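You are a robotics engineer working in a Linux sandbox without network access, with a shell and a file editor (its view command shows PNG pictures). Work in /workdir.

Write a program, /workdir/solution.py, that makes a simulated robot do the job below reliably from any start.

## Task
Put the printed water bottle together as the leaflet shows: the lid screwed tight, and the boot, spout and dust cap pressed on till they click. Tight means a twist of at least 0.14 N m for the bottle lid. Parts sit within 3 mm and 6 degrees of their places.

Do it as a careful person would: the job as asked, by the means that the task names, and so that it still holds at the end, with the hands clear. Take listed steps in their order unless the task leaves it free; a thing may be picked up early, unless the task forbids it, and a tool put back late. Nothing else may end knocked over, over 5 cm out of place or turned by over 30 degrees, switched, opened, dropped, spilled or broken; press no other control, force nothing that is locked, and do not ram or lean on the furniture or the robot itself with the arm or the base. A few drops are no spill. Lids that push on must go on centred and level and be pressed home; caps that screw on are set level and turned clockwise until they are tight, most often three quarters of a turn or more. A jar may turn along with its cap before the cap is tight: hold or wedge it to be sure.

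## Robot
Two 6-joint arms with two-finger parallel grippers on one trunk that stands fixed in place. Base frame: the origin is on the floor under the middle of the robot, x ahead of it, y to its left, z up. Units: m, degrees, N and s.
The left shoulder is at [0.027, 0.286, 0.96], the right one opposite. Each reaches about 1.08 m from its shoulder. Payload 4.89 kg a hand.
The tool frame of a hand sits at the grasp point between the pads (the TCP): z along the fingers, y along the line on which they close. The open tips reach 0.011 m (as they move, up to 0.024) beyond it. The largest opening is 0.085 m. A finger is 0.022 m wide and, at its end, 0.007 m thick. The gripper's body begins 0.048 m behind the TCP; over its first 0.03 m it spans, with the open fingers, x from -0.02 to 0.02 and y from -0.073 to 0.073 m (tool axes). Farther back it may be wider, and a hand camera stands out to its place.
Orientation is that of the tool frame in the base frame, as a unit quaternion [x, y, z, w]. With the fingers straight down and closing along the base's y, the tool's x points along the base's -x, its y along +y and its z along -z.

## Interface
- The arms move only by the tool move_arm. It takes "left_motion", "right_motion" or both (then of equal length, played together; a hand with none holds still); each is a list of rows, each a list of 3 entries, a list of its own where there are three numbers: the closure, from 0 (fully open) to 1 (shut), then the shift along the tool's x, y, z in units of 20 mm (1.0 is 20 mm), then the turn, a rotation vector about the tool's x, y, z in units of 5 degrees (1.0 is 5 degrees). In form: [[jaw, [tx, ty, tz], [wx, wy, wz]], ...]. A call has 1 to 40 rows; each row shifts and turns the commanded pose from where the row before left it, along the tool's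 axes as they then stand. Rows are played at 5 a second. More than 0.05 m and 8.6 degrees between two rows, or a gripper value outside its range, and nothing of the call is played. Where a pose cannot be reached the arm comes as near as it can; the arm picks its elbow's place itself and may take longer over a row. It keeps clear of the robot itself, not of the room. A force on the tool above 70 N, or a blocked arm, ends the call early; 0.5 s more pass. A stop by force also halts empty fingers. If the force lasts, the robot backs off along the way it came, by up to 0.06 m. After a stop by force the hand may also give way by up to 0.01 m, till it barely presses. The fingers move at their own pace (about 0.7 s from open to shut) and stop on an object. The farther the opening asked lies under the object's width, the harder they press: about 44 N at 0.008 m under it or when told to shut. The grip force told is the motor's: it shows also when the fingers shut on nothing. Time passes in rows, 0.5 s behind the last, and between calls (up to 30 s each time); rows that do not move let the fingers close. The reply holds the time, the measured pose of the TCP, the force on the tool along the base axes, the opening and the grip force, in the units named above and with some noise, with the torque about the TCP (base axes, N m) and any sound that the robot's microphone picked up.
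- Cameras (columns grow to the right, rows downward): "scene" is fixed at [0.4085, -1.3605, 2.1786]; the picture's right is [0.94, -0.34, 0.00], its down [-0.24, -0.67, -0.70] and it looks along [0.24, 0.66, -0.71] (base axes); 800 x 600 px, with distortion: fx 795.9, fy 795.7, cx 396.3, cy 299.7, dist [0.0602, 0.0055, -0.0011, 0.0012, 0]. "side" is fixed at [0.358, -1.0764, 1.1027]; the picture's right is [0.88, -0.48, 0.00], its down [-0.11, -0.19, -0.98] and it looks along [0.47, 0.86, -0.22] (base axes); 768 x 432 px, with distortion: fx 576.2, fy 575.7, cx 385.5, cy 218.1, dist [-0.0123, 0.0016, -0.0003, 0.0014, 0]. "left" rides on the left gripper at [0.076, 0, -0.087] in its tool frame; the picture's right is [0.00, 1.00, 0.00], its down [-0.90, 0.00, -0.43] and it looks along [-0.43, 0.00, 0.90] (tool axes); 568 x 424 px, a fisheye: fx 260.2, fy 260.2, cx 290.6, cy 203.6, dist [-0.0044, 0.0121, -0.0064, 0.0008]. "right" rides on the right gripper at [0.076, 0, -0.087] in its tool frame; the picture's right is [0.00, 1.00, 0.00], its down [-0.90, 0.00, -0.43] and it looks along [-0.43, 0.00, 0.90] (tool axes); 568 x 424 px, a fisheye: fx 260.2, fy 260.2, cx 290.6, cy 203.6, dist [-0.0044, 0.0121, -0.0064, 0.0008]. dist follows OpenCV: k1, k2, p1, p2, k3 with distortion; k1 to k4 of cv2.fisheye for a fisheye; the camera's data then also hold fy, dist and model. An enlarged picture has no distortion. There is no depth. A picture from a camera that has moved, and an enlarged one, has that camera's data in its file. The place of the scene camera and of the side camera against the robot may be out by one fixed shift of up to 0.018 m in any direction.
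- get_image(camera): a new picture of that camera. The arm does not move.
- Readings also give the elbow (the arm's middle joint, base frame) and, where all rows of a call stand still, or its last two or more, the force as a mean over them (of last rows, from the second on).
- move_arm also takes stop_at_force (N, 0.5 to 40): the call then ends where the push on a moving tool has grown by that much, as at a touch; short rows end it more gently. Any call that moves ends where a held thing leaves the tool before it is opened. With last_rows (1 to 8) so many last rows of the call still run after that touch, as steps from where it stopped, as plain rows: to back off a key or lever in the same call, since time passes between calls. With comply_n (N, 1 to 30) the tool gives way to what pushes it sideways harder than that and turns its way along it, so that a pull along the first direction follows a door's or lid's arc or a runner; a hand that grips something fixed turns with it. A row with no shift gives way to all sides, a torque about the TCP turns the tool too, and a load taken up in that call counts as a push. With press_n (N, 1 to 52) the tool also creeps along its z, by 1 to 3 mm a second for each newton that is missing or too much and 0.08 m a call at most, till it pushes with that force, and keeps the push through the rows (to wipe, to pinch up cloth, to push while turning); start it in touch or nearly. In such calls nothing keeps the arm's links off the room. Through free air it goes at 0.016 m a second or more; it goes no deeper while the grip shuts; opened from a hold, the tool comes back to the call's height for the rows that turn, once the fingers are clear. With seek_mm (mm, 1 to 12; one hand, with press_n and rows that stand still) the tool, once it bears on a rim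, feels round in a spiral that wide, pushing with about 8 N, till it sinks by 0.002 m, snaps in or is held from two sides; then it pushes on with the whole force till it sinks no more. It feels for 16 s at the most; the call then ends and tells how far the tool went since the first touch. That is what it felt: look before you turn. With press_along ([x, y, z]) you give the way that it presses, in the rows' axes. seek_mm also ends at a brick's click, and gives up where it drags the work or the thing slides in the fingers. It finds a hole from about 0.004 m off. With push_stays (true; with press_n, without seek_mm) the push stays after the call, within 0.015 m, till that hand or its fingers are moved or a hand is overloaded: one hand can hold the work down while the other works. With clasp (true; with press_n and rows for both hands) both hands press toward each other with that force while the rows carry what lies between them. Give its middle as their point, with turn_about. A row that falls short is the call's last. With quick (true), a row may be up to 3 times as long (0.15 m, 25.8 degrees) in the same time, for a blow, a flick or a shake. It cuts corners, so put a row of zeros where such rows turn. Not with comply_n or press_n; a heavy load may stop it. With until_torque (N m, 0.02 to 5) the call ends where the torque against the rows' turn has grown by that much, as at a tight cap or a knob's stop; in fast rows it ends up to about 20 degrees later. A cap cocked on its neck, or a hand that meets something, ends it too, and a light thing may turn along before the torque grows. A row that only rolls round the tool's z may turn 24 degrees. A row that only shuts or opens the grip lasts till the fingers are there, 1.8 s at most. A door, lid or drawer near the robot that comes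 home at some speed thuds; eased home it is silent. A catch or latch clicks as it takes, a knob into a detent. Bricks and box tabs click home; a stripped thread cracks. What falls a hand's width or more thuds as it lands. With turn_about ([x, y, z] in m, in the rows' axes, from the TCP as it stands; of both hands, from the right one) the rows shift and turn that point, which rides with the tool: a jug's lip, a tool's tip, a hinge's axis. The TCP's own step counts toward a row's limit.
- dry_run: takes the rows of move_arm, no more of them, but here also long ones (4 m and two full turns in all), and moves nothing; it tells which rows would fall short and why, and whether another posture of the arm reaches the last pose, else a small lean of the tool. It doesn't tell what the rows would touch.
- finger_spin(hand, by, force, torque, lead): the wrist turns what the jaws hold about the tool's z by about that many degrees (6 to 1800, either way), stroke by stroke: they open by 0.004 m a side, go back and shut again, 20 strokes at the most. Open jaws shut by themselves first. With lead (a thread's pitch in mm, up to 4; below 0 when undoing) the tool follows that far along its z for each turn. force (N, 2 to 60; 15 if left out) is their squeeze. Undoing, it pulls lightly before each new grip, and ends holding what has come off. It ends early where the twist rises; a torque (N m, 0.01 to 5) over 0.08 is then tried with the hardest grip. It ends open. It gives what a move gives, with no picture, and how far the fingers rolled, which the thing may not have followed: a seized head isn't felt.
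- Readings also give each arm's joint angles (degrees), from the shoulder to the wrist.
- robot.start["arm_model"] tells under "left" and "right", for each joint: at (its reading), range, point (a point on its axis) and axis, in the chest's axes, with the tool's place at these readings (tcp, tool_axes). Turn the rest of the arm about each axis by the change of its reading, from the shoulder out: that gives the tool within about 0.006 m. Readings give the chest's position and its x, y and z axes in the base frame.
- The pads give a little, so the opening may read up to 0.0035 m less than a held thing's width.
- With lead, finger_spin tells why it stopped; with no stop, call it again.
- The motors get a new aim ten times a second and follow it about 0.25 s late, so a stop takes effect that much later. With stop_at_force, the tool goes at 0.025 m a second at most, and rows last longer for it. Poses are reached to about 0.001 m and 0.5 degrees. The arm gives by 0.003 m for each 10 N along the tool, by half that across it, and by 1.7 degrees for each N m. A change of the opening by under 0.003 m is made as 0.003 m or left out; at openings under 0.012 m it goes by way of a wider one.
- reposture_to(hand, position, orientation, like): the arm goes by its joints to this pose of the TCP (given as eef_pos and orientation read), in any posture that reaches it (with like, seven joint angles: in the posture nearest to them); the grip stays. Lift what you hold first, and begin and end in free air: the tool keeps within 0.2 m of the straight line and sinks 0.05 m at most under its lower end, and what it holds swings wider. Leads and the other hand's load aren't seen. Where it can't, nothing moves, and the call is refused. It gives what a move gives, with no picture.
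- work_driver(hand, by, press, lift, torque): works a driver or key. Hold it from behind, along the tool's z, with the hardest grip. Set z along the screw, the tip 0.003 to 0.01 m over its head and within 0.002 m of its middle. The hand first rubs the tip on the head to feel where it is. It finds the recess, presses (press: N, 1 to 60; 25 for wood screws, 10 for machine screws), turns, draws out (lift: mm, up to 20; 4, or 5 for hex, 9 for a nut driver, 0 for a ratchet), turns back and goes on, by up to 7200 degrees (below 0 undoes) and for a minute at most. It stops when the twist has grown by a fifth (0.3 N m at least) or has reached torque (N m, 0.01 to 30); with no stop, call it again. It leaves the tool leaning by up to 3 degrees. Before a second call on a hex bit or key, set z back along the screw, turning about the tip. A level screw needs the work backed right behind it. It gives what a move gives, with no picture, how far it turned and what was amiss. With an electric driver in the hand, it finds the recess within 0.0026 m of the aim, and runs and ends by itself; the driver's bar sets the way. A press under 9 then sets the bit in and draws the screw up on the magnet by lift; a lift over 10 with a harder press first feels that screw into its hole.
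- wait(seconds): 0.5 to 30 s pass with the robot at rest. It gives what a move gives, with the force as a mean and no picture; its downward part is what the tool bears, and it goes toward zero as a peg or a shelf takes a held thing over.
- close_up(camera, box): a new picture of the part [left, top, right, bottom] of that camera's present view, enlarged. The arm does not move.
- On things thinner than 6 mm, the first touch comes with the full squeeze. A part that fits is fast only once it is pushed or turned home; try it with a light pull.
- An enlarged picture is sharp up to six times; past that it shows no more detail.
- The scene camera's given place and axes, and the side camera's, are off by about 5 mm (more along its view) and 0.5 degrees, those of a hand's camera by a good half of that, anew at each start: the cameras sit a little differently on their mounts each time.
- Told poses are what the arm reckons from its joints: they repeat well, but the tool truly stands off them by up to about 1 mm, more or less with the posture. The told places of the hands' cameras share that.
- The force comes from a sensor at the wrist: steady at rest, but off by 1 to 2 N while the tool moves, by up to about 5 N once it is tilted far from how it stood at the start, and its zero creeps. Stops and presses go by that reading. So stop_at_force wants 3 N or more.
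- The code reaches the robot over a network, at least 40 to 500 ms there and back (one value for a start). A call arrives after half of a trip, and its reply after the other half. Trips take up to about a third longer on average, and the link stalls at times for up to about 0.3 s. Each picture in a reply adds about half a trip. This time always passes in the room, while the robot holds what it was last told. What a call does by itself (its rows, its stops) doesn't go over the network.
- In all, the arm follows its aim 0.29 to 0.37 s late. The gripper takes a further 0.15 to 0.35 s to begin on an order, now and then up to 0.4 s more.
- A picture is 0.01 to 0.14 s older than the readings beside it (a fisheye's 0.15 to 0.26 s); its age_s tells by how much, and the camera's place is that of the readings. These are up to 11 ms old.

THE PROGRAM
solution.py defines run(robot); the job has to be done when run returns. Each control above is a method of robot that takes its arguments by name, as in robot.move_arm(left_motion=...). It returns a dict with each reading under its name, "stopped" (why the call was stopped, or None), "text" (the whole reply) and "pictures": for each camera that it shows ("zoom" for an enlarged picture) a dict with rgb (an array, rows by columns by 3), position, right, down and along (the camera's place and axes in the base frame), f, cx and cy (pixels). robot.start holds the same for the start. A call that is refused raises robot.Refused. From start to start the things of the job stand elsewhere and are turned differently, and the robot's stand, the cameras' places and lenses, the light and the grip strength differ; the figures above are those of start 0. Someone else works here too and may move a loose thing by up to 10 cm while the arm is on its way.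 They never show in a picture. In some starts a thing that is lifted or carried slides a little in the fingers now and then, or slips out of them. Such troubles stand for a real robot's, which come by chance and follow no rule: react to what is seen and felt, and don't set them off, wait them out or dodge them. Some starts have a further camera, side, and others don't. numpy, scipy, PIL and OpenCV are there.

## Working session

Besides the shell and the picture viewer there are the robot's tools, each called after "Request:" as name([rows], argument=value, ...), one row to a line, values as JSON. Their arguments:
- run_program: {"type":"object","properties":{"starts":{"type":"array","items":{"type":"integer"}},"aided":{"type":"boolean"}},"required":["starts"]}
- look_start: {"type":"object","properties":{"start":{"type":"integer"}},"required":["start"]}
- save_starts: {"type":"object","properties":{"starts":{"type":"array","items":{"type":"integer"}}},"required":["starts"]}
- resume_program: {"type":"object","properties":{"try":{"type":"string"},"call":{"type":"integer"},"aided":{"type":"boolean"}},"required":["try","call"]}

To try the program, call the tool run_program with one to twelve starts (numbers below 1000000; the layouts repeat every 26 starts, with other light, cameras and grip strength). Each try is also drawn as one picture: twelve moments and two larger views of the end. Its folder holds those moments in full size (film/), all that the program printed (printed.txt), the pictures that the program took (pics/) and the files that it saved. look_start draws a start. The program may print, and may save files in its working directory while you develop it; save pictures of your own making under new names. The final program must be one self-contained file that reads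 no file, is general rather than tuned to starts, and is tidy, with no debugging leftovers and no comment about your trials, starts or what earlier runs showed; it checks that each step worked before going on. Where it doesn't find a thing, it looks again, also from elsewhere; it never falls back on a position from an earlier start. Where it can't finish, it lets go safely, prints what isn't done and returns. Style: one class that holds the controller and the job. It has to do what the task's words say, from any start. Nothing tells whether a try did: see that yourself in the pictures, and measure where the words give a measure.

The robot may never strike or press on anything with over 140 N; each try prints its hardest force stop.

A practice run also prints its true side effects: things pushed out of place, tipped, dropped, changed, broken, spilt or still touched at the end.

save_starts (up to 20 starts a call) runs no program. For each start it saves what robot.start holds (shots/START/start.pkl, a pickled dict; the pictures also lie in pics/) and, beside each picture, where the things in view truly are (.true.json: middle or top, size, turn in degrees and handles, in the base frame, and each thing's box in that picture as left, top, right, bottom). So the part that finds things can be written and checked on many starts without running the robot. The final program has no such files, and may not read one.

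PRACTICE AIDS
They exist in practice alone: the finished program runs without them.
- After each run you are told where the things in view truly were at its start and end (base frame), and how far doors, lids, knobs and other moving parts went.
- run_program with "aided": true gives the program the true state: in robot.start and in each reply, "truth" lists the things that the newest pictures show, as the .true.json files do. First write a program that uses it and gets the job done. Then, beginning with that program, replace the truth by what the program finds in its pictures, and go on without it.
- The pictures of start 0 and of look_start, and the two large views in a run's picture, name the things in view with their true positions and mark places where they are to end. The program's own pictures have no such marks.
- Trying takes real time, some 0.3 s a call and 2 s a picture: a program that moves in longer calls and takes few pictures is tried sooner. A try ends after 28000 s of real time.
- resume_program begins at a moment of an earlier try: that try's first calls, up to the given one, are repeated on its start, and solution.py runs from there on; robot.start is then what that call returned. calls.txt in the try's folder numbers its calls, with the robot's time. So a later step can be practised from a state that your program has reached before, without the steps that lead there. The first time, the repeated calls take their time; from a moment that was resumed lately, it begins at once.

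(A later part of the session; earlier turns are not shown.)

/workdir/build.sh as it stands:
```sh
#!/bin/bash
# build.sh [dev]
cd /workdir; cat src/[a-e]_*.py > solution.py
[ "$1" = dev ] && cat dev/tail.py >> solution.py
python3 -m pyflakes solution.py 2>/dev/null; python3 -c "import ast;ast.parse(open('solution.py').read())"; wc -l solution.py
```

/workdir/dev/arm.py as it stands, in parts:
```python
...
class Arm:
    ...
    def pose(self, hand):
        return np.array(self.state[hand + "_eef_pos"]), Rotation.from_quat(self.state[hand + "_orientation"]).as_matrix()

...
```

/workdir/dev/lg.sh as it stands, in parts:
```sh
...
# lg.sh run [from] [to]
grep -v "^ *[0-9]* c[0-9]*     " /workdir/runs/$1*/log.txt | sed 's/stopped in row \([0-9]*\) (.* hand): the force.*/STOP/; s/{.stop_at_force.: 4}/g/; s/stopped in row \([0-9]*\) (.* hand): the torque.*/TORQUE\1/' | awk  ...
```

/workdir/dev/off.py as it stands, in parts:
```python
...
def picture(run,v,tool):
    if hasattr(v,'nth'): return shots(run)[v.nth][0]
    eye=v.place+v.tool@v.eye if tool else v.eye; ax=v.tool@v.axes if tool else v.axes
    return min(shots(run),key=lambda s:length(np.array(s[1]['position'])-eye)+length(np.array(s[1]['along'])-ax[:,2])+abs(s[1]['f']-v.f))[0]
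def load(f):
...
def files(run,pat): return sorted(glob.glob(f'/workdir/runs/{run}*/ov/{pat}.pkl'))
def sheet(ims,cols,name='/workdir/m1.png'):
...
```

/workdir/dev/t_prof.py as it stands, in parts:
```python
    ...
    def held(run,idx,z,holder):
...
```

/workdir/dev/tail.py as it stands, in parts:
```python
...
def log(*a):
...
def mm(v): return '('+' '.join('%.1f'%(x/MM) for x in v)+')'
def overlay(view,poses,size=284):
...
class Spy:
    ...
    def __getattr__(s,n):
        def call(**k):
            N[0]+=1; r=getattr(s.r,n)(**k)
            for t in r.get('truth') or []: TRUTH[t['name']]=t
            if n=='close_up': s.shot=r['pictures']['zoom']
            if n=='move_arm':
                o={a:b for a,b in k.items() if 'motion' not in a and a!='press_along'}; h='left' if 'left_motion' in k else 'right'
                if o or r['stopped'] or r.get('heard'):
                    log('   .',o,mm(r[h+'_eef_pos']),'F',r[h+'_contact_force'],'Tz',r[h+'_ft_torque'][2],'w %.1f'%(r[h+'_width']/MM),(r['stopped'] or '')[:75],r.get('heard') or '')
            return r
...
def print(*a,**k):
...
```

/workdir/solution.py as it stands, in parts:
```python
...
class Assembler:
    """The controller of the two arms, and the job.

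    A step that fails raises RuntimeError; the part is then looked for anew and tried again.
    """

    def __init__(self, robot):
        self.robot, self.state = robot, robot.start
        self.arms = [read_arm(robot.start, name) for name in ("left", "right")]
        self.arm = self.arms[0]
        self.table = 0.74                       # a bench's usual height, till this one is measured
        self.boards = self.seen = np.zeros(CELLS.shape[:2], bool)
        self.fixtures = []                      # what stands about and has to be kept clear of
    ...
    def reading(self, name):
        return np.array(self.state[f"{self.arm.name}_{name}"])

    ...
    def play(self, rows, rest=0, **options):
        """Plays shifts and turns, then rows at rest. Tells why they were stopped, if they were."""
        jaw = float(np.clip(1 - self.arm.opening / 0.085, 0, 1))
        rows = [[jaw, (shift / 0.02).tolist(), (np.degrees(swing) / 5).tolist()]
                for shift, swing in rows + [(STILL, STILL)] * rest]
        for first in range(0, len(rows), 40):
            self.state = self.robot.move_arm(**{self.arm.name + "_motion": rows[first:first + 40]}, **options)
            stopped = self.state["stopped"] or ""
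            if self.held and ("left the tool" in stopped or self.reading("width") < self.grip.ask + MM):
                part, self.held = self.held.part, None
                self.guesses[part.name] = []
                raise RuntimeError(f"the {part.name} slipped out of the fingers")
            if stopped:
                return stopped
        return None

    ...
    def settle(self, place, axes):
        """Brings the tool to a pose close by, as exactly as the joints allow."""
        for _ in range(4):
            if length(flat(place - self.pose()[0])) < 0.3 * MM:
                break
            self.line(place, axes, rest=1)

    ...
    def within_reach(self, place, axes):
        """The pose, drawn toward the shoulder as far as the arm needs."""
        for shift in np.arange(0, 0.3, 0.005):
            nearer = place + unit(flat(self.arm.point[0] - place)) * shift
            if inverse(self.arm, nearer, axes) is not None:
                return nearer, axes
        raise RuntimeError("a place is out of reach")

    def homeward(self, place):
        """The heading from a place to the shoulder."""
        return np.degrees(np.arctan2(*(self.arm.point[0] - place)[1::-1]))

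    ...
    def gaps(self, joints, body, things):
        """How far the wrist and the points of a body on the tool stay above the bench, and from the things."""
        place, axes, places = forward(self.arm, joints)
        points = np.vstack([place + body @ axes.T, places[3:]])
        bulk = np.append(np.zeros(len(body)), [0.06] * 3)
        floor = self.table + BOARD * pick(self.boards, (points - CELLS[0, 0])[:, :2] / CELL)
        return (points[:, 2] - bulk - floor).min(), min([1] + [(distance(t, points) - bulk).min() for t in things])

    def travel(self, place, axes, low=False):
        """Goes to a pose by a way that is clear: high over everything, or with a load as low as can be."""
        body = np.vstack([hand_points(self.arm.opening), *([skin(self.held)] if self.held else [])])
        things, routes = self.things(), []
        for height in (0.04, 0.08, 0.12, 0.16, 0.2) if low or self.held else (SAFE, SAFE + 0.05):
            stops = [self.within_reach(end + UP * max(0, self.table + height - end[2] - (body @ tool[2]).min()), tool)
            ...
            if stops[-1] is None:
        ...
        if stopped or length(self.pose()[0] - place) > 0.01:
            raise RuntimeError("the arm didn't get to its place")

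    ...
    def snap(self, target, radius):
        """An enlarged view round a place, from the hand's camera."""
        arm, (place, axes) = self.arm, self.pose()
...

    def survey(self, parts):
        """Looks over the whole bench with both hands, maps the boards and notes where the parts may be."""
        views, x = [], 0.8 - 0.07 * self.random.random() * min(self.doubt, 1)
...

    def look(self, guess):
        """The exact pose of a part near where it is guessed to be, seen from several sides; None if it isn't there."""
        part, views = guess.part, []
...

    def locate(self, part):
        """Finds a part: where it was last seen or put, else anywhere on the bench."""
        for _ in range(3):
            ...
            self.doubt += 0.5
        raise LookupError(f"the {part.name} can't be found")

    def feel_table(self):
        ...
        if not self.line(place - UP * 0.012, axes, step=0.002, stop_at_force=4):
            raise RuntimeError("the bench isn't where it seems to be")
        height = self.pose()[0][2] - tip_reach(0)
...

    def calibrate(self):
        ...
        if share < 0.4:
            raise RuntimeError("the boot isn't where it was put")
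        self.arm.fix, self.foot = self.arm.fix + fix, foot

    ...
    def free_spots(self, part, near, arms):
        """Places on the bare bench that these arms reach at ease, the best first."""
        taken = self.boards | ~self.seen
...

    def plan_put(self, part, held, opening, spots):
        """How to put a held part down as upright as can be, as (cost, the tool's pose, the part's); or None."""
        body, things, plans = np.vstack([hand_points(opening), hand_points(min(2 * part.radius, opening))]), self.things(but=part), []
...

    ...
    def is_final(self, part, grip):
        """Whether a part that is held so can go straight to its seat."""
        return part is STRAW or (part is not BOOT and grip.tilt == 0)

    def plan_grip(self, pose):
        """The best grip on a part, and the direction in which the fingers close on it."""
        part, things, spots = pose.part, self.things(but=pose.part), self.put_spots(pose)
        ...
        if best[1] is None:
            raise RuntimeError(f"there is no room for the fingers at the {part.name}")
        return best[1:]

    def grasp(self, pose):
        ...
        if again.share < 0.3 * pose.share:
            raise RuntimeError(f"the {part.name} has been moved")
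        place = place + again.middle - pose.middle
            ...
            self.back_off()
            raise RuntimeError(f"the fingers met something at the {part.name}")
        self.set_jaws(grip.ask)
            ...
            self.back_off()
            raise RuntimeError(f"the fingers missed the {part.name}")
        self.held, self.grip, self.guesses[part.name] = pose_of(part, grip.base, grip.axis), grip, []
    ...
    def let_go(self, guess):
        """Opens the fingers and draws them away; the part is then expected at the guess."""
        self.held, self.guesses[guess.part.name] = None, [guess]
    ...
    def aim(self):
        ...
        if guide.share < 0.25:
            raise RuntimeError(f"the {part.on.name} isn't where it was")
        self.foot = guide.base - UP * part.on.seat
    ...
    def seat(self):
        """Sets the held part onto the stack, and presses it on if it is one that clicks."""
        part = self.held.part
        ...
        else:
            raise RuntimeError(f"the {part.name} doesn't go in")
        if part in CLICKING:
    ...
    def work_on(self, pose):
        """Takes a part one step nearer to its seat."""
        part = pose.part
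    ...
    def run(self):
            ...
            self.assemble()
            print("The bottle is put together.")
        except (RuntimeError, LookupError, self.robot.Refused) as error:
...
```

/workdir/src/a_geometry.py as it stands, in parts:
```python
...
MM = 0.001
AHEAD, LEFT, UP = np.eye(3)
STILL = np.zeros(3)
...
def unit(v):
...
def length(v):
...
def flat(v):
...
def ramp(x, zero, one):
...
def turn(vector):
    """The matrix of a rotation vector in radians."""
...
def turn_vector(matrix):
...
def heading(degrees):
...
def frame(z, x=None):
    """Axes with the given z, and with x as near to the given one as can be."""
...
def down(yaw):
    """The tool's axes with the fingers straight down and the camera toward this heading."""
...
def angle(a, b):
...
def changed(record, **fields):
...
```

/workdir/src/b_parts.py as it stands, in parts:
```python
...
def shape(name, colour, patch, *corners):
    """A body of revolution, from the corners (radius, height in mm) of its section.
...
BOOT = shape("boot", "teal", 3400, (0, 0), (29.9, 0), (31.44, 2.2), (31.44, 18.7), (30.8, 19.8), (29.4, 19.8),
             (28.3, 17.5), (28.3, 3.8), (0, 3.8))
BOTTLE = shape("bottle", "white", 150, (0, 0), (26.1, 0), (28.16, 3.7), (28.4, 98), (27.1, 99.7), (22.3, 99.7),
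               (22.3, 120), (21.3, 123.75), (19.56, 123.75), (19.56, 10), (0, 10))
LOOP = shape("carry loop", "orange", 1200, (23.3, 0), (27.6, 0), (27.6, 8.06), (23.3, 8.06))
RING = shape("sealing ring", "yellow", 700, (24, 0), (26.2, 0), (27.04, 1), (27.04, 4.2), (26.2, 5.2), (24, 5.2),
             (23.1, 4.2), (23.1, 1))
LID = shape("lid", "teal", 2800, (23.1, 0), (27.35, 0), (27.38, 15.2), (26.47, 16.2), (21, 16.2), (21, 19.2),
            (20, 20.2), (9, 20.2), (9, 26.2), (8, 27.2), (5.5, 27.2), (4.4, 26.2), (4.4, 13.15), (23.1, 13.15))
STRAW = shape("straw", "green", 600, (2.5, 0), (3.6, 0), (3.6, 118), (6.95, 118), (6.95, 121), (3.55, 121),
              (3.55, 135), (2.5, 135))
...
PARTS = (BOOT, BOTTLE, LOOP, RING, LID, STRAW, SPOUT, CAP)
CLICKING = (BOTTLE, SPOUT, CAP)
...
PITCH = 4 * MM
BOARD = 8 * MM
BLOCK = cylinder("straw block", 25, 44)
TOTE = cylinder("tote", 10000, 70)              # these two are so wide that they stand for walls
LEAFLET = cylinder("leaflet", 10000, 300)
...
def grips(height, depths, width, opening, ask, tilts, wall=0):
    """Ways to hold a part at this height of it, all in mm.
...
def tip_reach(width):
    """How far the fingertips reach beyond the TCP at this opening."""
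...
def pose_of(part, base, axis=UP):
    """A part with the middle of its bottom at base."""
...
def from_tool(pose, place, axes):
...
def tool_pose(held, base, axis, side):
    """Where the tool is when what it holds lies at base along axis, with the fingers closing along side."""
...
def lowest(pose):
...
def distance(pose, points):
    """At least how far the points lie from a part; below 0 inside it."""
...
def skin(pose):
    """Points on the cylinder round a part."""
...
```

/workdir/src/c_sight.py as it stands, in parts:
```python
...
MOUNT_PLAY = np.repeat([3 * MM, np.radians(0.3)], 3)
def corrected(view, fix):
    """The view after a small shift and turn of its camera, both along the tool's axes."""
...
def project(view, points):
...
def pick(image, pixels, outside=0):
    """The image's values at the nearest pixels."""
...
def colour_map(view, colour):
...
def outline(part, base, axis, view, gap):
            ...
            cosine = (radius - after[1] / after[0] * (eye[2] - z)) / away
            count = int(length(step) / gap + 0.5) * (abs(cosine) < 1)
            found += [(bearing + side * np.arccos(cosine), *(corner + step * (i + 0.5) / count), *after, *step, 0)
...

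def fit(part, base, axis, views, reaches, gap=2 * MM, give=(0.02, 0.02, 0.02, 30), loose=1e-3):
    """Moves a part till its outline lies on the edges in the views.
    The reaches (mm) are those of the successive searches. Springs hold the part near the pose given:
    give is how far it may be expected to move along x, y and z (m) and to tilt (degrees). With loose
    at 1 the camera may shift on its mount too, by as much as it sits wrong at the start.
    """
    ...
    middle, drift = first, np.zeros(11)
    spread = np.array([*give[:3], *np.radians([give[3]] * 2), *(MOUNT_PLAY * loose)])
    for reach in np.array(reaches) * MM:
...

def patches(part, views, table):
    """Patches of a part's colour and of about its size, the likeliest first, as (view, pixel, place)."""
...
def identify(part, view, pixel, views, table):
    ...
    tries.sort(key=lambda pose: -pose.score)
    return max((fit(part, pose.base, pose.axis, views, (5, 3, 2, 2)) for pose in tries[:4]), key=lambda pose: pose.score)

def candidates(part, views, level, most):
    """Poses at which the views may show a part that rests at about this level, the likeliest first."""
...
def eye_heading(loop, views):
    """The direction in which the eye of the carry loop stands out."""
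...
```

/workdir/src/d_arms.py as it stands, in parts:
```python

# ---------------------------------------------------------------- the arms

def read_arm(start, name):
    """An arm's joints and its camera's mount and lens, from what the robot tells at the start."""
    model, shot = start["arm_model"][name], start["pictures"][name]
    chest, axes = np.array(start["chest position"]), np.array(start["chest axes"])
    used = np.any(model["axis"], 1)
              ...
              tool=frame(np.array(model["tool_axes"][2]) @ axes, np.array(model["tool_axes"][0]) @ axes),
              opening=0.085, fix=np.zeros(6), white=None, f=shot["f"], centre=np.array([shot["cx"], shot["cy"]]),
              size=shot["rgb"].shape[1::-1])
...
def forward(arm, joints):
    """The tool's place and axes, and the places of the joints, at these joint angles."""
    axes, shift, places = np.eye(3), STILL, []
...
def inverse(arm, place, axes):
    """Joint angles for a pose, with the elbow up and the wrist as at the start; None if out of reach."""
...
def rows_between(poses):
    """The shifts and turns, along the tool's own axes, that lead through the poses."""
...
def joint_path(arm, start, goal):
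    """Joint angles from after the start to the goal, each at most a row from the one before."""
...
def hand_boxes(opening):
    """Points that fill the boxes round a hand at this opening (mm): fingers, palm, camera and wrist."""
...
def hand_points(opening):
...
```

View /workdir/m1.png

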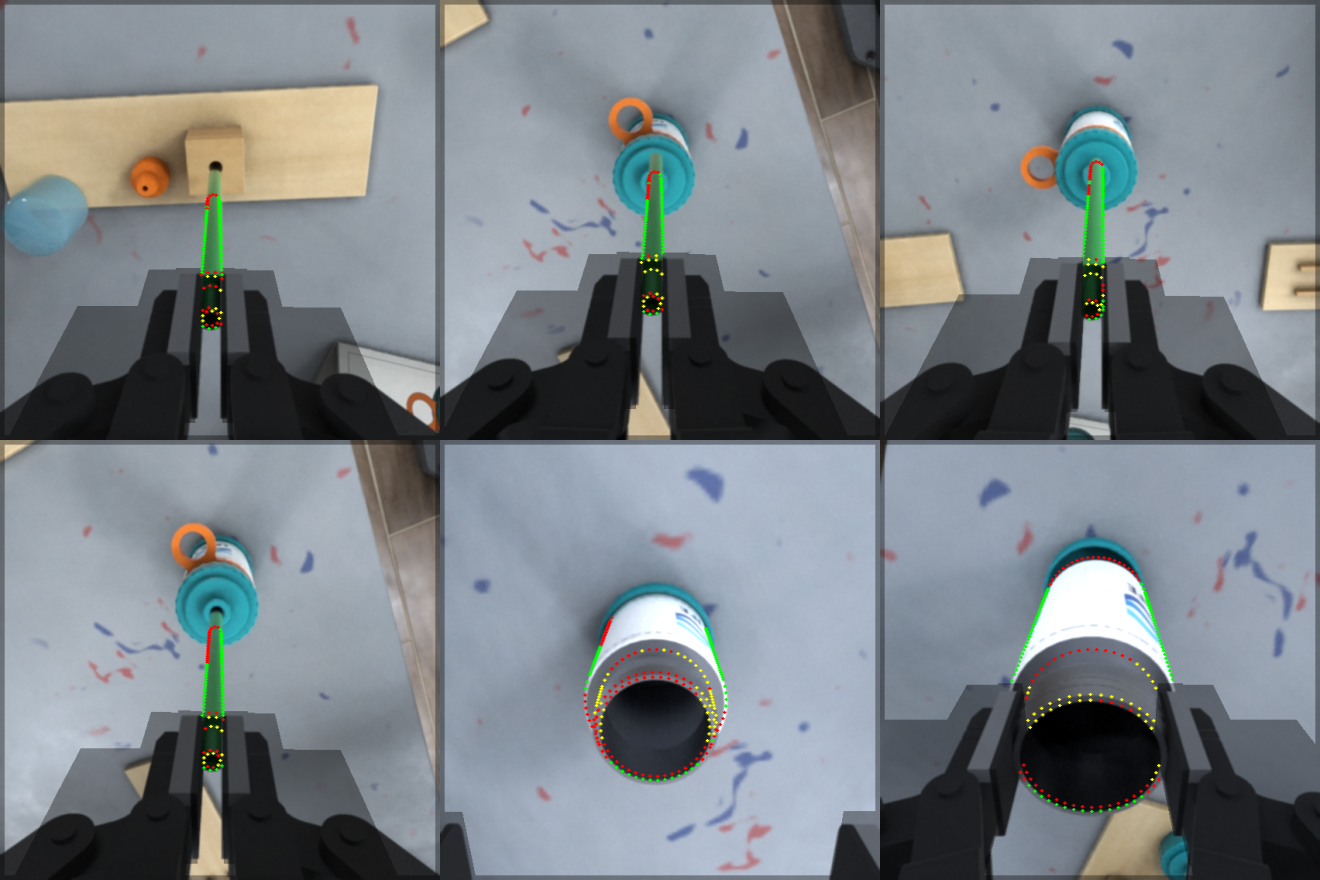

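```bash
cd /workdir && python3 - <<'E'
p='src/b_parts.py'; s=open(p).read()
s=s.replace("(22.3, 120), (21.3, 123.75), (19.56, 123.75), (19.56, 10), (0, 10))","(22.3, 119), (19.56, 123.75), (19.56, 10), (0, 10))")
open(p,'w').write(s)
E
cd dev && cat > t2.py <<'E'
from off import *
ims=[]
for f in files('031_start3','*_bottle'):
    p,V=load(f); tag=f.split('/')[-1]
    if 'look' in tag:
        q=fit(BOTTLE,p.base+UP*2*MM,p.axis,V,(8,5,3,2,1.5)); q=fit(BOTTLE,q.base,q.axis,V,(2,1.5,1.2),1.5*MM); e=q.middle-p.true
    elif 'aim' in tag:
        q=fit(BOTTLE,p.base,UP,V,(6,4,2.5,1.5,1,1),1.5*MM,give=(.01,.01,.5*MM,.05)); e=q.middle-p.true
    elif 'held' in tag:
        q=fit(BOTTLE,p.base,-UP if p.axis[2]<-.9 else p.axis,V,(5,3,2,1.5,1),1.5*MM,give=(3*MM,MM,2*MM,6)); e=from_tool(q,V[-1].place,V[-1].tool).middle-p.true
    else: continue
    print(tag,mm(e),'tilt %.1f'%angle(q.axis,UP),p.tilt,'share %.2f'%q.share); ims.append(overlay(V[-1],[q],330))
sheet(ims,4)
for f in files('031_start3','297_held_straw')+files('031_start3','311_look_straw'):
    p,V=load(f); v=V[-1]
    if 'held' in f: p=pose_of(STRAW,np.array([0,0,.146]),-UP)
    for h in (-10,-4,0,3,6,12,25,40,60,90):
        u=project(v,p.base+p.axis*h*MM).round().astype(int); L=v.logs[u[1]-1:u[1]+2,u[0]-1:u[0]+2].mean((0,1)); print(h,'%.2f %.2f %.2f'%(L[1]-L[0],L[2]-L[1],L[1]),end=' | ')
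    print()
E
python3 t2.py
```

```text
098_look_bottle.pkl (0.5 -0.2 -0.6) tilt 91.6 90 share 0.76
104_held_bottle.pkl (0.7 0.2 0.3) tilt 120.5 90 share 0.74
112_look_bottle.pkl (0.8 0.0 -0.3) tilt 0.3 0 share 0.73
118_held_bottle.pkl (1.1 -0.4 -0.5) tilt 179.4 0 share 0.92
123_held_bottle.pkl (0.2 1.4 -1.7) tilt 175.3 0 share 0.54
131_held_bottle.pkl (0.5 0.1 -0.1) tilt 179.1 1 share 0.61
143_look_bottle.pkl (1.0 -0.3 -0.8) tilt 0.6 0 share 0.67
158_aim_bottle.pkl (1.3 -0.3 0.3) tilt 0.0 0 share 0.65
185_aim_bottle.pkl (1.2 -0.4 0.4) tilt 0.0 0 share 0.59
211_aim_bottle.pkl (0.7 0.5 0.7) tilt 0.0 0 share 0.54
-10 0.57 -0.26 -0.08 | -4 0.58 -0.28 -0.08 | 0 0.59 -0.28 -0.09 | 3 0.60 -0.29 -0.10 | 6 0.62 -0.30 -0.10 | 12 0.58 -0.32 -0.14 | 25 0.50 -0.36 -0.17 | 40 0.56 -0.41 -0.19 | 60 0.59 -0.44 -0.23 | 90 0.65 -0.49 -0.25 | 
-10 0.01 0.01 0.19 | -4 0.02 0.01 0.05 | 0 0.42 -0.32 -0.22 | 3 0.63 -0.50 0.10 | 6 0.65 -0.50 0.09 | 12 0.64 -0.50 0.10 | 25 0.67 -0.52 0.07 | 40 0.67 -0.53 0.07 | 60 0.69 -0.55 0.06 | 90 0.68 -0.54 0.08 | 
```

View /workdir/m1.png

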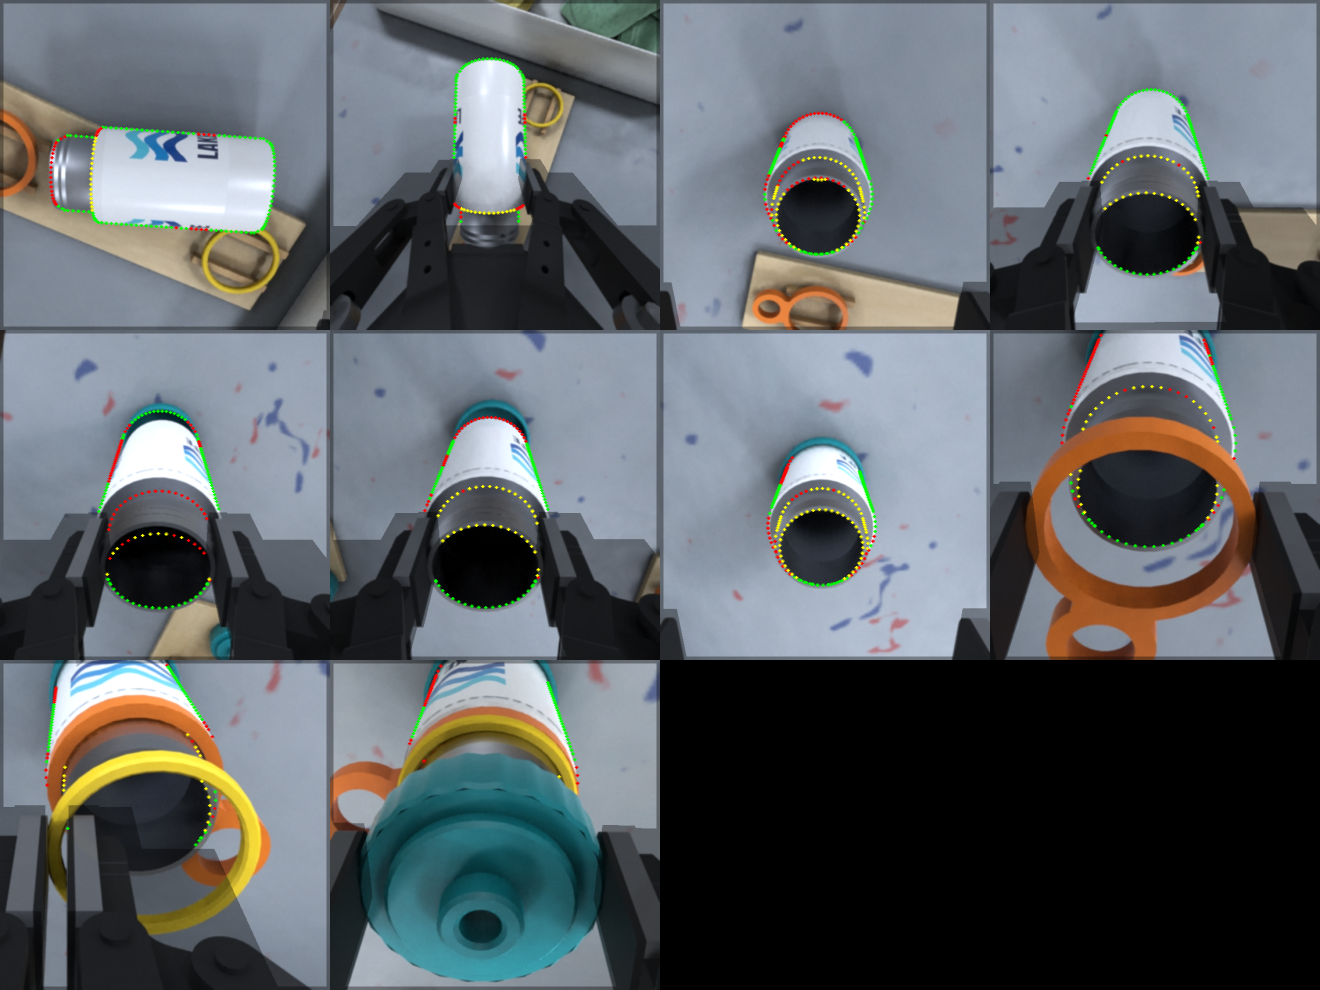

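```bash
cd /workdir && python3 - <<'E'
p='src/c_sight.py'; s=open(p).read()
s=s.replace("count = int(length(step) / gap + 0.5) * (abs(cosine) < 1)","count = min(int(length(step) / gap + 0.5), 28) * (abs(cosine) < 1)")
s=s.replace('''def patches(part''','''def best_of(poses):
    return max(poses, key=lambda pose: pose.score)


def patches(part''')
s=s.replace("return max((fit(part, pose.base, pose.axis, views, (5, 3, 2, 2)) for pose in tries[:4]), key=lambda pose: pose.score)","return best_of(fit(part, pose.base, pose.axis, views, (5, 3, 2, 2)) for pose in tries[:4])")
open(p,'w').write(s)
p='src/d_arms.py'; s=open(p).read()
s=s.replace('opening=0.085, fix=np.zeros(6), white=None,','opening=WIDE, fix=np.zeros(6), calibrated=False, white=None,')
s=s.replace('''# ---------------------------------------------------------------- the arms

''','''# ---------------------------------------------------------------- the arms

WIDE = 0.085                                    # the largest opening


''')
open(p,'w').write(s)
E
cat > src/e_job.py <<'E'


# ---------------------------------------------------------------- the job

CELL = 4 * MM                                   # of the map of the bench
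CELLS = np.stack(np.meshgrid(np.arange(0.5, 1.15, CELL), np.arange(-0.85, 0.7, CELL), [0]), -1)[:, :, 0]
WORK_SPOT = np.array([0.75, 0, 0])              # both arms reach about here from all sides
SAFE = 0.195                                    # nothing loose stands this high on the bench
STAND_OFF = 0.055
PUSHES = (14, 26, 37, 49)                       # N
TWIST = 0.35                                    # N m; the lid is tight from 0.14 on
PECKS = np.array([(0, 0), (2, 0), (-2, 0), (0, 1.8), (0, -1.8), (4, 0), (-4, 0)]) * MM


class Assembler:
    """The controller of the two arms, and the job.

    A step that fails raises RuntimeError; the part is then looked for anew and tried again.
    """

    def __init__(self, robot):
        self.robot, self.state = robot, robot.start
        self.arms = [read_arm(robot.start, name) for name in ("left", "right")]
        self.arm = self.arms[0]
        self.table = 0.74                       # a bench's usual height, till this one is measured
        self.boards = self.seen = np.zeros(CELLS.shape[:2], bool)
        self.edge = np.zeros(3)                 # how far out the parts lie; the tote and the leaflet stand beyond
        self.blocks = []                        # the straw's stand
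        self.guesses = {}                       # by name, where each loose part may be, the likeliest first
        self.mounted, self.foot = [], None      # the parts that are together, and where they stand
        self.held = self.grip = None            # the part in the hand, in the tool's frame, and how it is held
        self.clicks, self.tight = 0, False      # how many parts have clicked home, and whether the lid is tight
        self.doubt = 0                          # how much chance goes into the choice of a grip
        self.random = np.random.default_rng(0)

    # ------------------------------------------------------------ moving

    def call(self, control, **arguments):
        """Works a control of the robot, and listens for parts that click home or pop off."""
        try:
            reply = getattr(self.robot, control)(**arguments)
        except self.robot.Refused as refusal:
            raise RuntimeError(f"the robot refused a move ({refusal})") from None
        heard = str(reply.get("heard"))
        self.clicks += heard.count("snap") - heard.count("pop")
        return reply

    def reading(self, name):
        return np.array(self.state[f"{self.arm.name}_{name}"])

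    def pose(self):
        return self.reading("eef_pos"), Rotation.from_quat(self.reading("orientation")).as_matrix()

    def joints(self):
        return np.radians(self.reading("joint angles"))[self.arm.used]

    def play(self, rows, rest=0, **options):
        """Plays shifts and turns, then rows at rest. Tells why they were stopped, if they were."""
        jaw = float(np.clip(1 - self.arm.opening / WIDE, 0, 1))
        rows = [[jaw, (shift / 0.02).tolist(), (np.degrees(swing) / 5).tolist()]
                for shift, swing in rows + [(STILL, STILL)] * rest]
        for first in range(0, len(rows), 40):
            self.state = self.call("move_arm", **{self.arm.name + "_motion": rows[first:first + 40]}, **options)
            stopped = self.state["stopped"] or ""
            if self.held and ("left the tool" in stopped or self.reading("width") < self.grip.ask + MM):
                self.note_slip()
            if stopped:
                return stopped
        return None

    def note_slip(self):
        """Expects the part under the hand, on the stack or the bench, and ends the step."""
        pose, self.held = from_tool(self.held, *self.pose()), None
        part, below = pose.part, flat(pose.middle) + UP * self.table
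        self.guesses[part.name] = [pose_of(part, below)]
        if self.mounted and length(below - self.foot) < 0.03:
            self.guesses[part.name].insert(0, pose_of(part, self.foot + UP * part.seat))
        raise RuntimeError(f"the {part.name} slipped out of the fingers")

    def set_jaws(self, opening):
        self.arm.opening = opening
        self.play([], rest=1)

    def line(self, place, axes, step=0.03, **options):
        start, start_axes = self.pose()
        swing = turn_vector(start_axes.T @ axes)
        count = int(max(length(place - start) / step, length(swing) / np.radians(8))) + 1
        poses = [(start + (place - start) * share, start_axes @ turn(swing * share))
                 for share in np.linspace(0, 1, count + 1)]
        return self.play(rows_between(poses), **options)

    def settle(self, place, axes):
        """Brings the tool to a pose close by, as exactly as the joints allow."""
        for _ in range(3):
            if length(flat(place - self.pose()[0])) < 0.35 * MM:
                break
            self.line(place, axes, rest=1)

    def feel(self, place, axes, step=0.002):
        """Goes toward a pose till a second touch bears out the first. Tells whether the tool met something."""
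        for _ in range(4):
            before = self.pose()[0]
            if not self.line(place, axes, step, stop_at_force=4):
                return False
            if length(self.pose()[0] - before) < 1.2 * MM:
                break
        return True

    def back_off(self, far=STAND_OFF):
        place, axes = self.pose()
        self.line(*self.within_reach(place - axes[:, 2] * far, axes))

    def within_reach(self, place, axes):
        """The pose, drawn toward the shoulder as far as the arm needs."""
        for shift in np.arange(0, 0.3, 0.005):
            nearer = place + unit(flat(self.arm.point[0] - place)) * shift
            if inverse(self.arm, nearer, axes) is not None:
                return nearer, axes
        raise RuntimeError("a place is out of reach")

    def homeward(self, place):
        """The heading from a place to the shoulder."""
        return np.degrees(np.arctan2(*(self.arm.point[0] - place)[1::-1]))

    def stack(self):
        return [pose_of(part, self.foot + UP * part.seat) for part in self.mounted]

    def things(self, but=None):
        """All that the hand has to keep clear of."""
        corner = flat(self.edge) + UP * self.table
        walls = [pose_of(TOTE, corner + LEFT * (0.05 + TOTE.radius)),
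                 pose_of(LEAFLET, corner + AHEAD * (0.1 + LEAFLET.radius))] if self.edge.any() else []
        loose = [poses[0] for poses in self.guesses.values() if poses]
        return [thing for thing in walls + self.blocks + self.stack() + loose if thing.part is not but]

    def gaps(self, joints, body, things):
        """How far the wrist and the points of a body on the tool stay above the bench, and from the things."""
        place, axes, places = forward(self.arm, joints)
        points = np.vstack([place + body @ axes.T, places[3:]])
        bulk = np.append(np.zeros(len(body)), [0.06] * 3)
        floor = self.table + BOARD * pick(self.boards, (points - CELLS[0, 0])[:, :2] / CELL)
        return (points[:, 2] - bulk - floor).min(), min([1] + [(distance(t, points) - bulk).min() for t in things])

    def travel(self, place, axes, low=False):
        """Goes to a pose by a way that is clear: high over everything, or with a load as low as can be."""
        body = np.vstack([hand_points(self.arm.opening), *([skin(self.held)] if self.held else [])])
        things, routes, goal = self.things(), [], inverse(self.arm, place, axes)
        if goal is None:
            raise RuntimeError("a place is out of reach")
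        for height in (0.04, 0.08, 0.12, 0.16, 0.2) if low or self.held else (SAFE, SAFE + 0.05):
            stops = [self.within_reach(end + UP * max(0, self.table + height - end[2] - (body @ tool[2]).min()), tool)
                     for end, tool in (self.pose(), (place, axes))]
            stops = [self.joints(), *(inverse(self.arm, *stop) for stop in stops), goal]
            path = [joints for ends in zip(stops, stops[1:]) for joints in joint_path(self.arm, *ends)] or [goal]
            gaps = np.array([min(self.gaps(joints, body, things)) for joints in path])
            routes.append((((1 - np.minimum(gaps / 0.03, 1)) ** 2).sum() + 2 * height, gaps.min(), path))
            if gaps.min() > 0.03:
                break
        _, gap, path = min(routes, key=lambda route: route[0])
        poses = [self.pose(), *(forward(self.arm, joints) for joints in path[:-1]), (place, axes)]
        stopped = self.play(rows_between(poses), rest=2, **({} if gap > 0 else {"stop_at_force": 8}))
        if stopped or length(self.pose()[0] - place) > 0.01:
            raise RuntimeError("the arm didn't get to its place")

    def park(self):
        self.arm.opening = WIDE
        self.travel(np.array([0.5, 1.2 * self.arm.point[0, 1], self.table + 0.3]), down(180))

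    def use(self, arm):
        if arm is not self.arm:
            self.park()
            self.arm = arm

    def other_arm(self):
        return self.arms[self.arm is self.arms[0]]

    # ------------------------------------------------------------ looking

    def snap(self, target, radius):
        """An enlarged view round a place, from the hand's camera."""
        arm, (place, axes) = self.arm, self.pose()
        ray = ((target - place) @ axes - arm.eye) @ arm.mount
        spot = arm.centre + arm.f * unit(ray[:2]) * np.arctan2(length(ray[:2]), ray[2])
        spot = np.clip(spot, 20, np.array(arm.size) - 20)
        half = max(47, arm.f * np.arcsin(min(0.7, radius / length(ray))))
        box = np.round([*np.maximum(spot - half, 0), *np.minimum(spot + half, arm.size)]).astype(int)
        shot = self.call("close_up", camera=arm.name, box=box.tolist())["pictures"]["zoom"]
        image = cv2.GaussianBlur(shot["rgb"].astype(np.float32), (0, 0), 0.9)
        if arm.white is None:
            arm.white = np.median(image.reshape(-1, 3), 0)
        view = corrected(Rec(hand=arm.name, place=place, tool=axes, eye=np.array(shot["position"]),
                             axes=frame(shot["along"], np.array(shot["right"])), f=shot["f"],
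                             centre=np.array([shot["cx"], shot["cy"]]), image=image, maps={},
                             logs=np.log(image / arm.white + 0.04), things=self.blocks + self.stack()), arm.fix)
        mask = np.pad(np.ones(np.subtract(image.shape[:2], 12), np.uint8), 6)
        for points in hand_boxes(round(self.reading("width") / MM))[:7]:
            corners = np.clip(project(view, place + points @ axes.T), -9999, 9999).astype(np.int32)
            cv2.fillConvexPoly(mask, cv2.convexHull(corners), 0)
        view.open = mask > 0
        return view

    def survey(self, parts):
        """Looks over the whole bench with both hands, maps the boards and notes where the parts may be."""
        views, x = [], 0.8 - 0.07 * self.random.random() * min(self.doubt, 1)
        for arm in (self.arm, self.other_arm()):
            self.use(arm)
            arm.opening = WIDE
            for y in (0.06, 0.24, 0.42) if arm.name == "left" else (-0.08, -0.26, -0.44, -0.62):
                self.travel(np.array([x, y, self.table + 0.3]), down(180))
                views.append(self.snap(np.array([x, y, self.table]), 0.2))
        pixels = [project(view, CELLS + UP * (self.table + BOARD / 2)) for view in views]
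        seen = sum(pick(view.open, spots) for view, spots in zip(views, pixels))
        wood = sum(pick(colour_map(view, "wood") * view.open, spots) for view, spots in zip(views, pixels))
        wood = cv2.morphologyEx((wood > 0.4 * seen).astype(np.uint8), cv2.MORPH_OPEN, np.ones((5, 5)))
        self.seen, self.boards = seen > 0, cv2.dilate(wood, np.ones((3, 3))) > 0
        found = [pose for part in parts for pose in candidates(part, views, self.table, 5) if self.is_likely(pose)]
        for part in parts:
            self.guesses[part.name] = [
                pose for pose in found if pose.part is part and not any(
                    other.part.colour == part.colour and other.share > pose.share
                    and length(other.middle - pose.middle) < 0.025 for other in found)]
            for pose in self.guesses[part.name][:1]:
                self.edge = np.maximum(self.edge, pose.middle)
                if part is STRAW and pose.axis[2] > 0.9 and not self.on_stack(pose):
                    self.blocks = [pose_of(BLOCK, pose.base)]

    def is_likely(self, pose):
        """Whether a pose seen from afar is worth a closer look, and isn't that of a part already in place."""
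        return pose.share > 0.15 and 0.55 < pose.middle[0] < 1.08 and not (self.mounted and self.on_stack(pose))

    def look(self, guess):
        """The exact pose of a part near where it is guessed to be, seen from several sides; None if it isn't there."""
        part, views = guess.part, []
        far = [length(flat(guess.middle - arm.point[0])) - 0.07 * (arm is self.arm and self.on_stack(guess))
               for arm in self.arms]
        self.use(self.arms[np.argmin(far)])
        self.arm.opening = WIDE
        above = flat(guess.middle) + UP * (self.table + SAFE + 0.012)
        starts = [guess, pose_of(part, guess.middle - UP * part.height / 2)][:1 + (2 < angle(guess.axis, UP) < 45)]

        def refined(pose):
            return fit(part, pose.base, pose.axis, views, (8, 5, 3, 2, 1.5, 1.2), 1.5 * MM,
                       loose=not self.arm.calibrated)

        for offset in (-35, 35, 90, -90):
            self.travel(*self.within_reach(above, down(self.homeward(above) + offset)))
            views.append(self.snap(guess.middle, max(part.girth, part.height / 2) + 0.025))
            if len(views) > 1:
                pose = best_of(map(refined, starts))
                if pose.share < 0.75 or angle(pose.axis, UP) > 5:
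                    pose = best_of([pose, *map(refined, candidates(part, views, lowest(guess), 2))])
                if pose.share > (0.35 if part is BOTTLE else 0.5):
                    return changed(pose, views=views)
                if not patches(part, views, lowest(guess)):
                    break
        return None

    def look_about(self, guess):
        """Looks for a part where it is guessed to be, and then round that place."""
        pose = self.look(guess)
        if pose is None:
            for other in candidates(guess.part, [self.snap(guess.middle, 0.2)], lowest(guess), 2):
                if pose is None and self.is_likely(other) and length(other.middle - guess.middle) > 0.012:
                    pose = self.look(other)
        return pose

    def locate(self, part):
        """Finds a part: where it was last seen or put, else anywhere on the bench."""
        for _ in range(4):
            for guess in self.guesses.get(part.name, [])[:3]:
                pose = self.look_about(guess)
                if pose:
                    self.guesses[part.name], self.edge = [pose], np.maximum(self.edge, pose.middle)
                    return pose
            self.survey([part])
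            self.doubt += 0.5
        raise LookupError(f"the {part.name} can't be found")

    def choose_work_spot(self):
        """Finds a free place for the job, and feels how high the bench is there."""
        self.table = lowest(self.locate(BOOT))
        spot = self.free_spots(None, WORK_SPOT, self.arms)[0]
        self.arm.opening = 0
        place, axes = spot + UP * tip_reach(0), down(self.homeward(spot))
        self.travel(place + UP * 0.015, axes)
        if not self.feel(place - UP * 0.02, axes):
            raise RuntimeError("the bench isn't where it seems to be")
        self.table = self.pose()[0][2] - tip_reach(0)
        self.back_off()
        self.foot = flat(self.free_spots(BOOT, WORK_SPOT, self.arms)[0]) + UP * self.table

    def calibrate(self):
        """Measures how the hand's camera sits on its mount, from views all round the boot."""
        views, self.arm.opening = [], WIDE
        for yaw, tilt, height in ((130, 0, 0.05), (70, 20, 0.08), (60, 0, 0.2), (0, 0, 0.05), (-70, -20, 0.08),
                                  (-110, 0, 0.2)):
            axes = down(self.homeward(self.foot) + yaw) @ turn(LEFT * np.radians(tilt))
            self.travel(*self.within_reach(self.foot - axes[:, 2] * height, axes), low=True)
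            views.append(self.snap(self.foot + UP * BOOT.height / 2, 0.048))
        boot = fit(BOOT, self.foot, UP, views, (10, 7, 4, 2.5, 1.5, 1, 0.7), 1.5 * MM, (0.05, 0.05, 1e-5, 0.01), True)
        if boot.share < 0.55:
            raise RuntimeError("the boot isn't where it was put")
        self.arm.fix, self.arm.calibrated, self.foot = boot.fix, True, boot.base

    def measure_held(self):
        """Measures how the part lies in the hand, where it may have slid or swung."""
        part, pivot = self.held.part, UP * (tip_reach(self.grip.width) - 5 * MM)
        view = self.snap(from_tool(self.held, *self.pose()).middle, max(part.radius, part.height / 2) + 0.014)
        view = changed(view, eye=(view.eye - view.place) @ view.tool, axes=view.tool.T @ view.axes, things=[])
        poses = []
        for swing, reach in ((0, 3), (0, 10), (7, 10), (-7, 10), (16, 10), (-16, 10)):
            swung = turn(LEFT * np.radians(swing))
            pose = fit(part, pivot + swung @ (self.held.base - pivot), swung @ self.held.axis, [view],
                       [r for r in (10, 7, 5, 3, 2, 1.5, 1) if r <= reach], 1.5 * MM, (3 * MM, MM, 2 * MM, 6))
            poses.append(changed(pose, score=pose.score - 0.15 * MM * angle(pose.axis, self.held.axis)))
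        if best_of(poses).share > 0.2:
            self.held = best_of(poses)

    # ------------------------------------------------------------ picking up and putting down

    def free_spots(self, part, near, arms):
        """Places on the bare bench that these arms reach at ease, the best first."""
        taken = self.boards | ~self.seen
        cells = CELLS + UP * self.table
        for thing in self.things(but=part):
            spread = thing.part.girth + thing.part.height / 2 * length(flat(thing.axis))
            taken |= length(flat(cells - thing.middle)) < spread
        room = cv2.distanceTransform((~taken).astype(np.uint8), cv2.DIST_L2, 5) * CELL
        cost = length(flat(cells - near)) + 10 * np.maximum(0.085 - room, 0) + 10 * np.maximum(0.71 - cells[..., 0], 0)
        cost += 10 * np.maximum(np.max([length(flat(cells - arm.point[0])) for arm in arms], 0) - 0.82, 0)
        if self.mounted:
            cost += 10 * np.maximum(0.17 - length(flat(cells - self.foot)), 0)
        spots = []
        for _ in range(3):
            spots.append(cells[np.unravel_index(np.argmin(cost), cost.shape)])
            cost += length(cells - spots[-1]) < 0.06
        return spots

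    def plan_put(self, part, held, opening, spots):
        """How to put a held part down as upright as can be, as (cost, the tool's pose, the part's); or None."""
        body = np.vstack([hand_points(opening), hand_points(min(2 * part.radius, opening))])
        things, plans = self.things(but=part), []
        rights_itself = 0.75 * np.degrees(np.arctan2(part.radius, part.height / 2))
        for lean in (lean for lean in (0, 25, 45, 90) if lean == 90 or lean < rights_itself):
            for rank, spot in enumerate(spots):
                for yaw in range(-150, 180, 30):
                    side = heading(self.homeward(spot) + yaw - 90)
                    axis = turn(side * np.radians(np.copysign(lean, -held.axis[0]))) @ UP
                    base = spot - flat(axis) * part.height / 2
                    base = base + UP * (self.table - lowest(pose_of(part, base, axis)))
                    place, axes = tool_pose(held, base, axis, side)
                    joints = inverse(self.arm, place, axes)
                    if joints is None or inverse(self.arm, place + UP * 0.04 - axes[:, 2] * STAND_OFF, axes) is None:
                        continue
                    above, beside = self.gaps(joints, body, things)
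                    if above > 0.5 * MM and beside > 0.01:
                        cost = lean / 25 + (angle(axes[:, 2], -UP) / 60) ** 2 + rank * 0.3 + ramp(beside, 0.04, 0.01)
                        cost += 0.5 * abs(joints[5]) / np.pi - 0.5 * axis @ heading(self.homeward(spot))
                        plans.append((cost, (place, axes), pose_of(part, base, axis)))
                if plans:
                    return min(plans, key=lambda plan: plan[0])
        return None

    def put_spots(self, pose):
        if pose.part is BOOT:
            return [self.foot]
        return self.free_spots(pose.part, (2 * pose.middle + self.foot) / 3, [self.arm])

    def is_final(self, part, grip):
        """Whether a part that is held so can go straight to its seat."""
        return part is STRAW or (part is not BOOT and grip.tilt == 0)

    def plan_grip(self, pose):
        """The best grip on a part, and the direction in which the fingers close on it."""
        part, things, spots = pose.part, self.things(but=pose.part), self.put_spots(pose)
        level = np.cross(UP, pose.axis) if angle(pose.axis, UP) > 1 else AHEAD
        sides = heading(np.arange(0, 360, 15)) @ frame(pose.axis, level).T
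        if part is LOOP:
            sides = sides[np.abs(sides @ eye_heading(pose, pose.views)) < 0.45]
        best = (np.inf, None, None)
        for grip in sorted(part.grips, key=lambda grip: (abs(grip.tilt), grip.rank)):
            final = self.is_final(part, grip)
            fixed = 3 * (not final) + abs(grip.tilt) / 90 + 0.5 * grip.rank
            body, options = np.vstack([hand_points(grip.opening), hand_points(grip.width)]), []
            for side in sides if fixed < best[0] else ():
                place, axes = tool_pose(grip, pose.base, pose.axis, side)
                tilt = angle(axes[:, 2], -UP)
                if tilt > 70 or (body @ axes[2]).min() + place[2] < lowest(pose) + 0.5 * MM:
                    continue
                way = [inverse(self.arm, place + shift, axes)
                       for shift in (STILL, -axes[:, 2] * 0.025, -axes[:, 2] * STAND_OFF, UP * STAND_OFF)]
                if any(joints is None for joints in way):
                    continue
                above, beside = np.min([self.gaps(joints, body, things) for joints in way[:3]], 0)
                if above > 0 and beside > 0:
                    wrist = abs(way[0][5])
                    cost = fixed + 4 * ramp(beside, 0.015, 0) ** 2 + (tilt / 60) ** 2 + 2 * abs(side[2])
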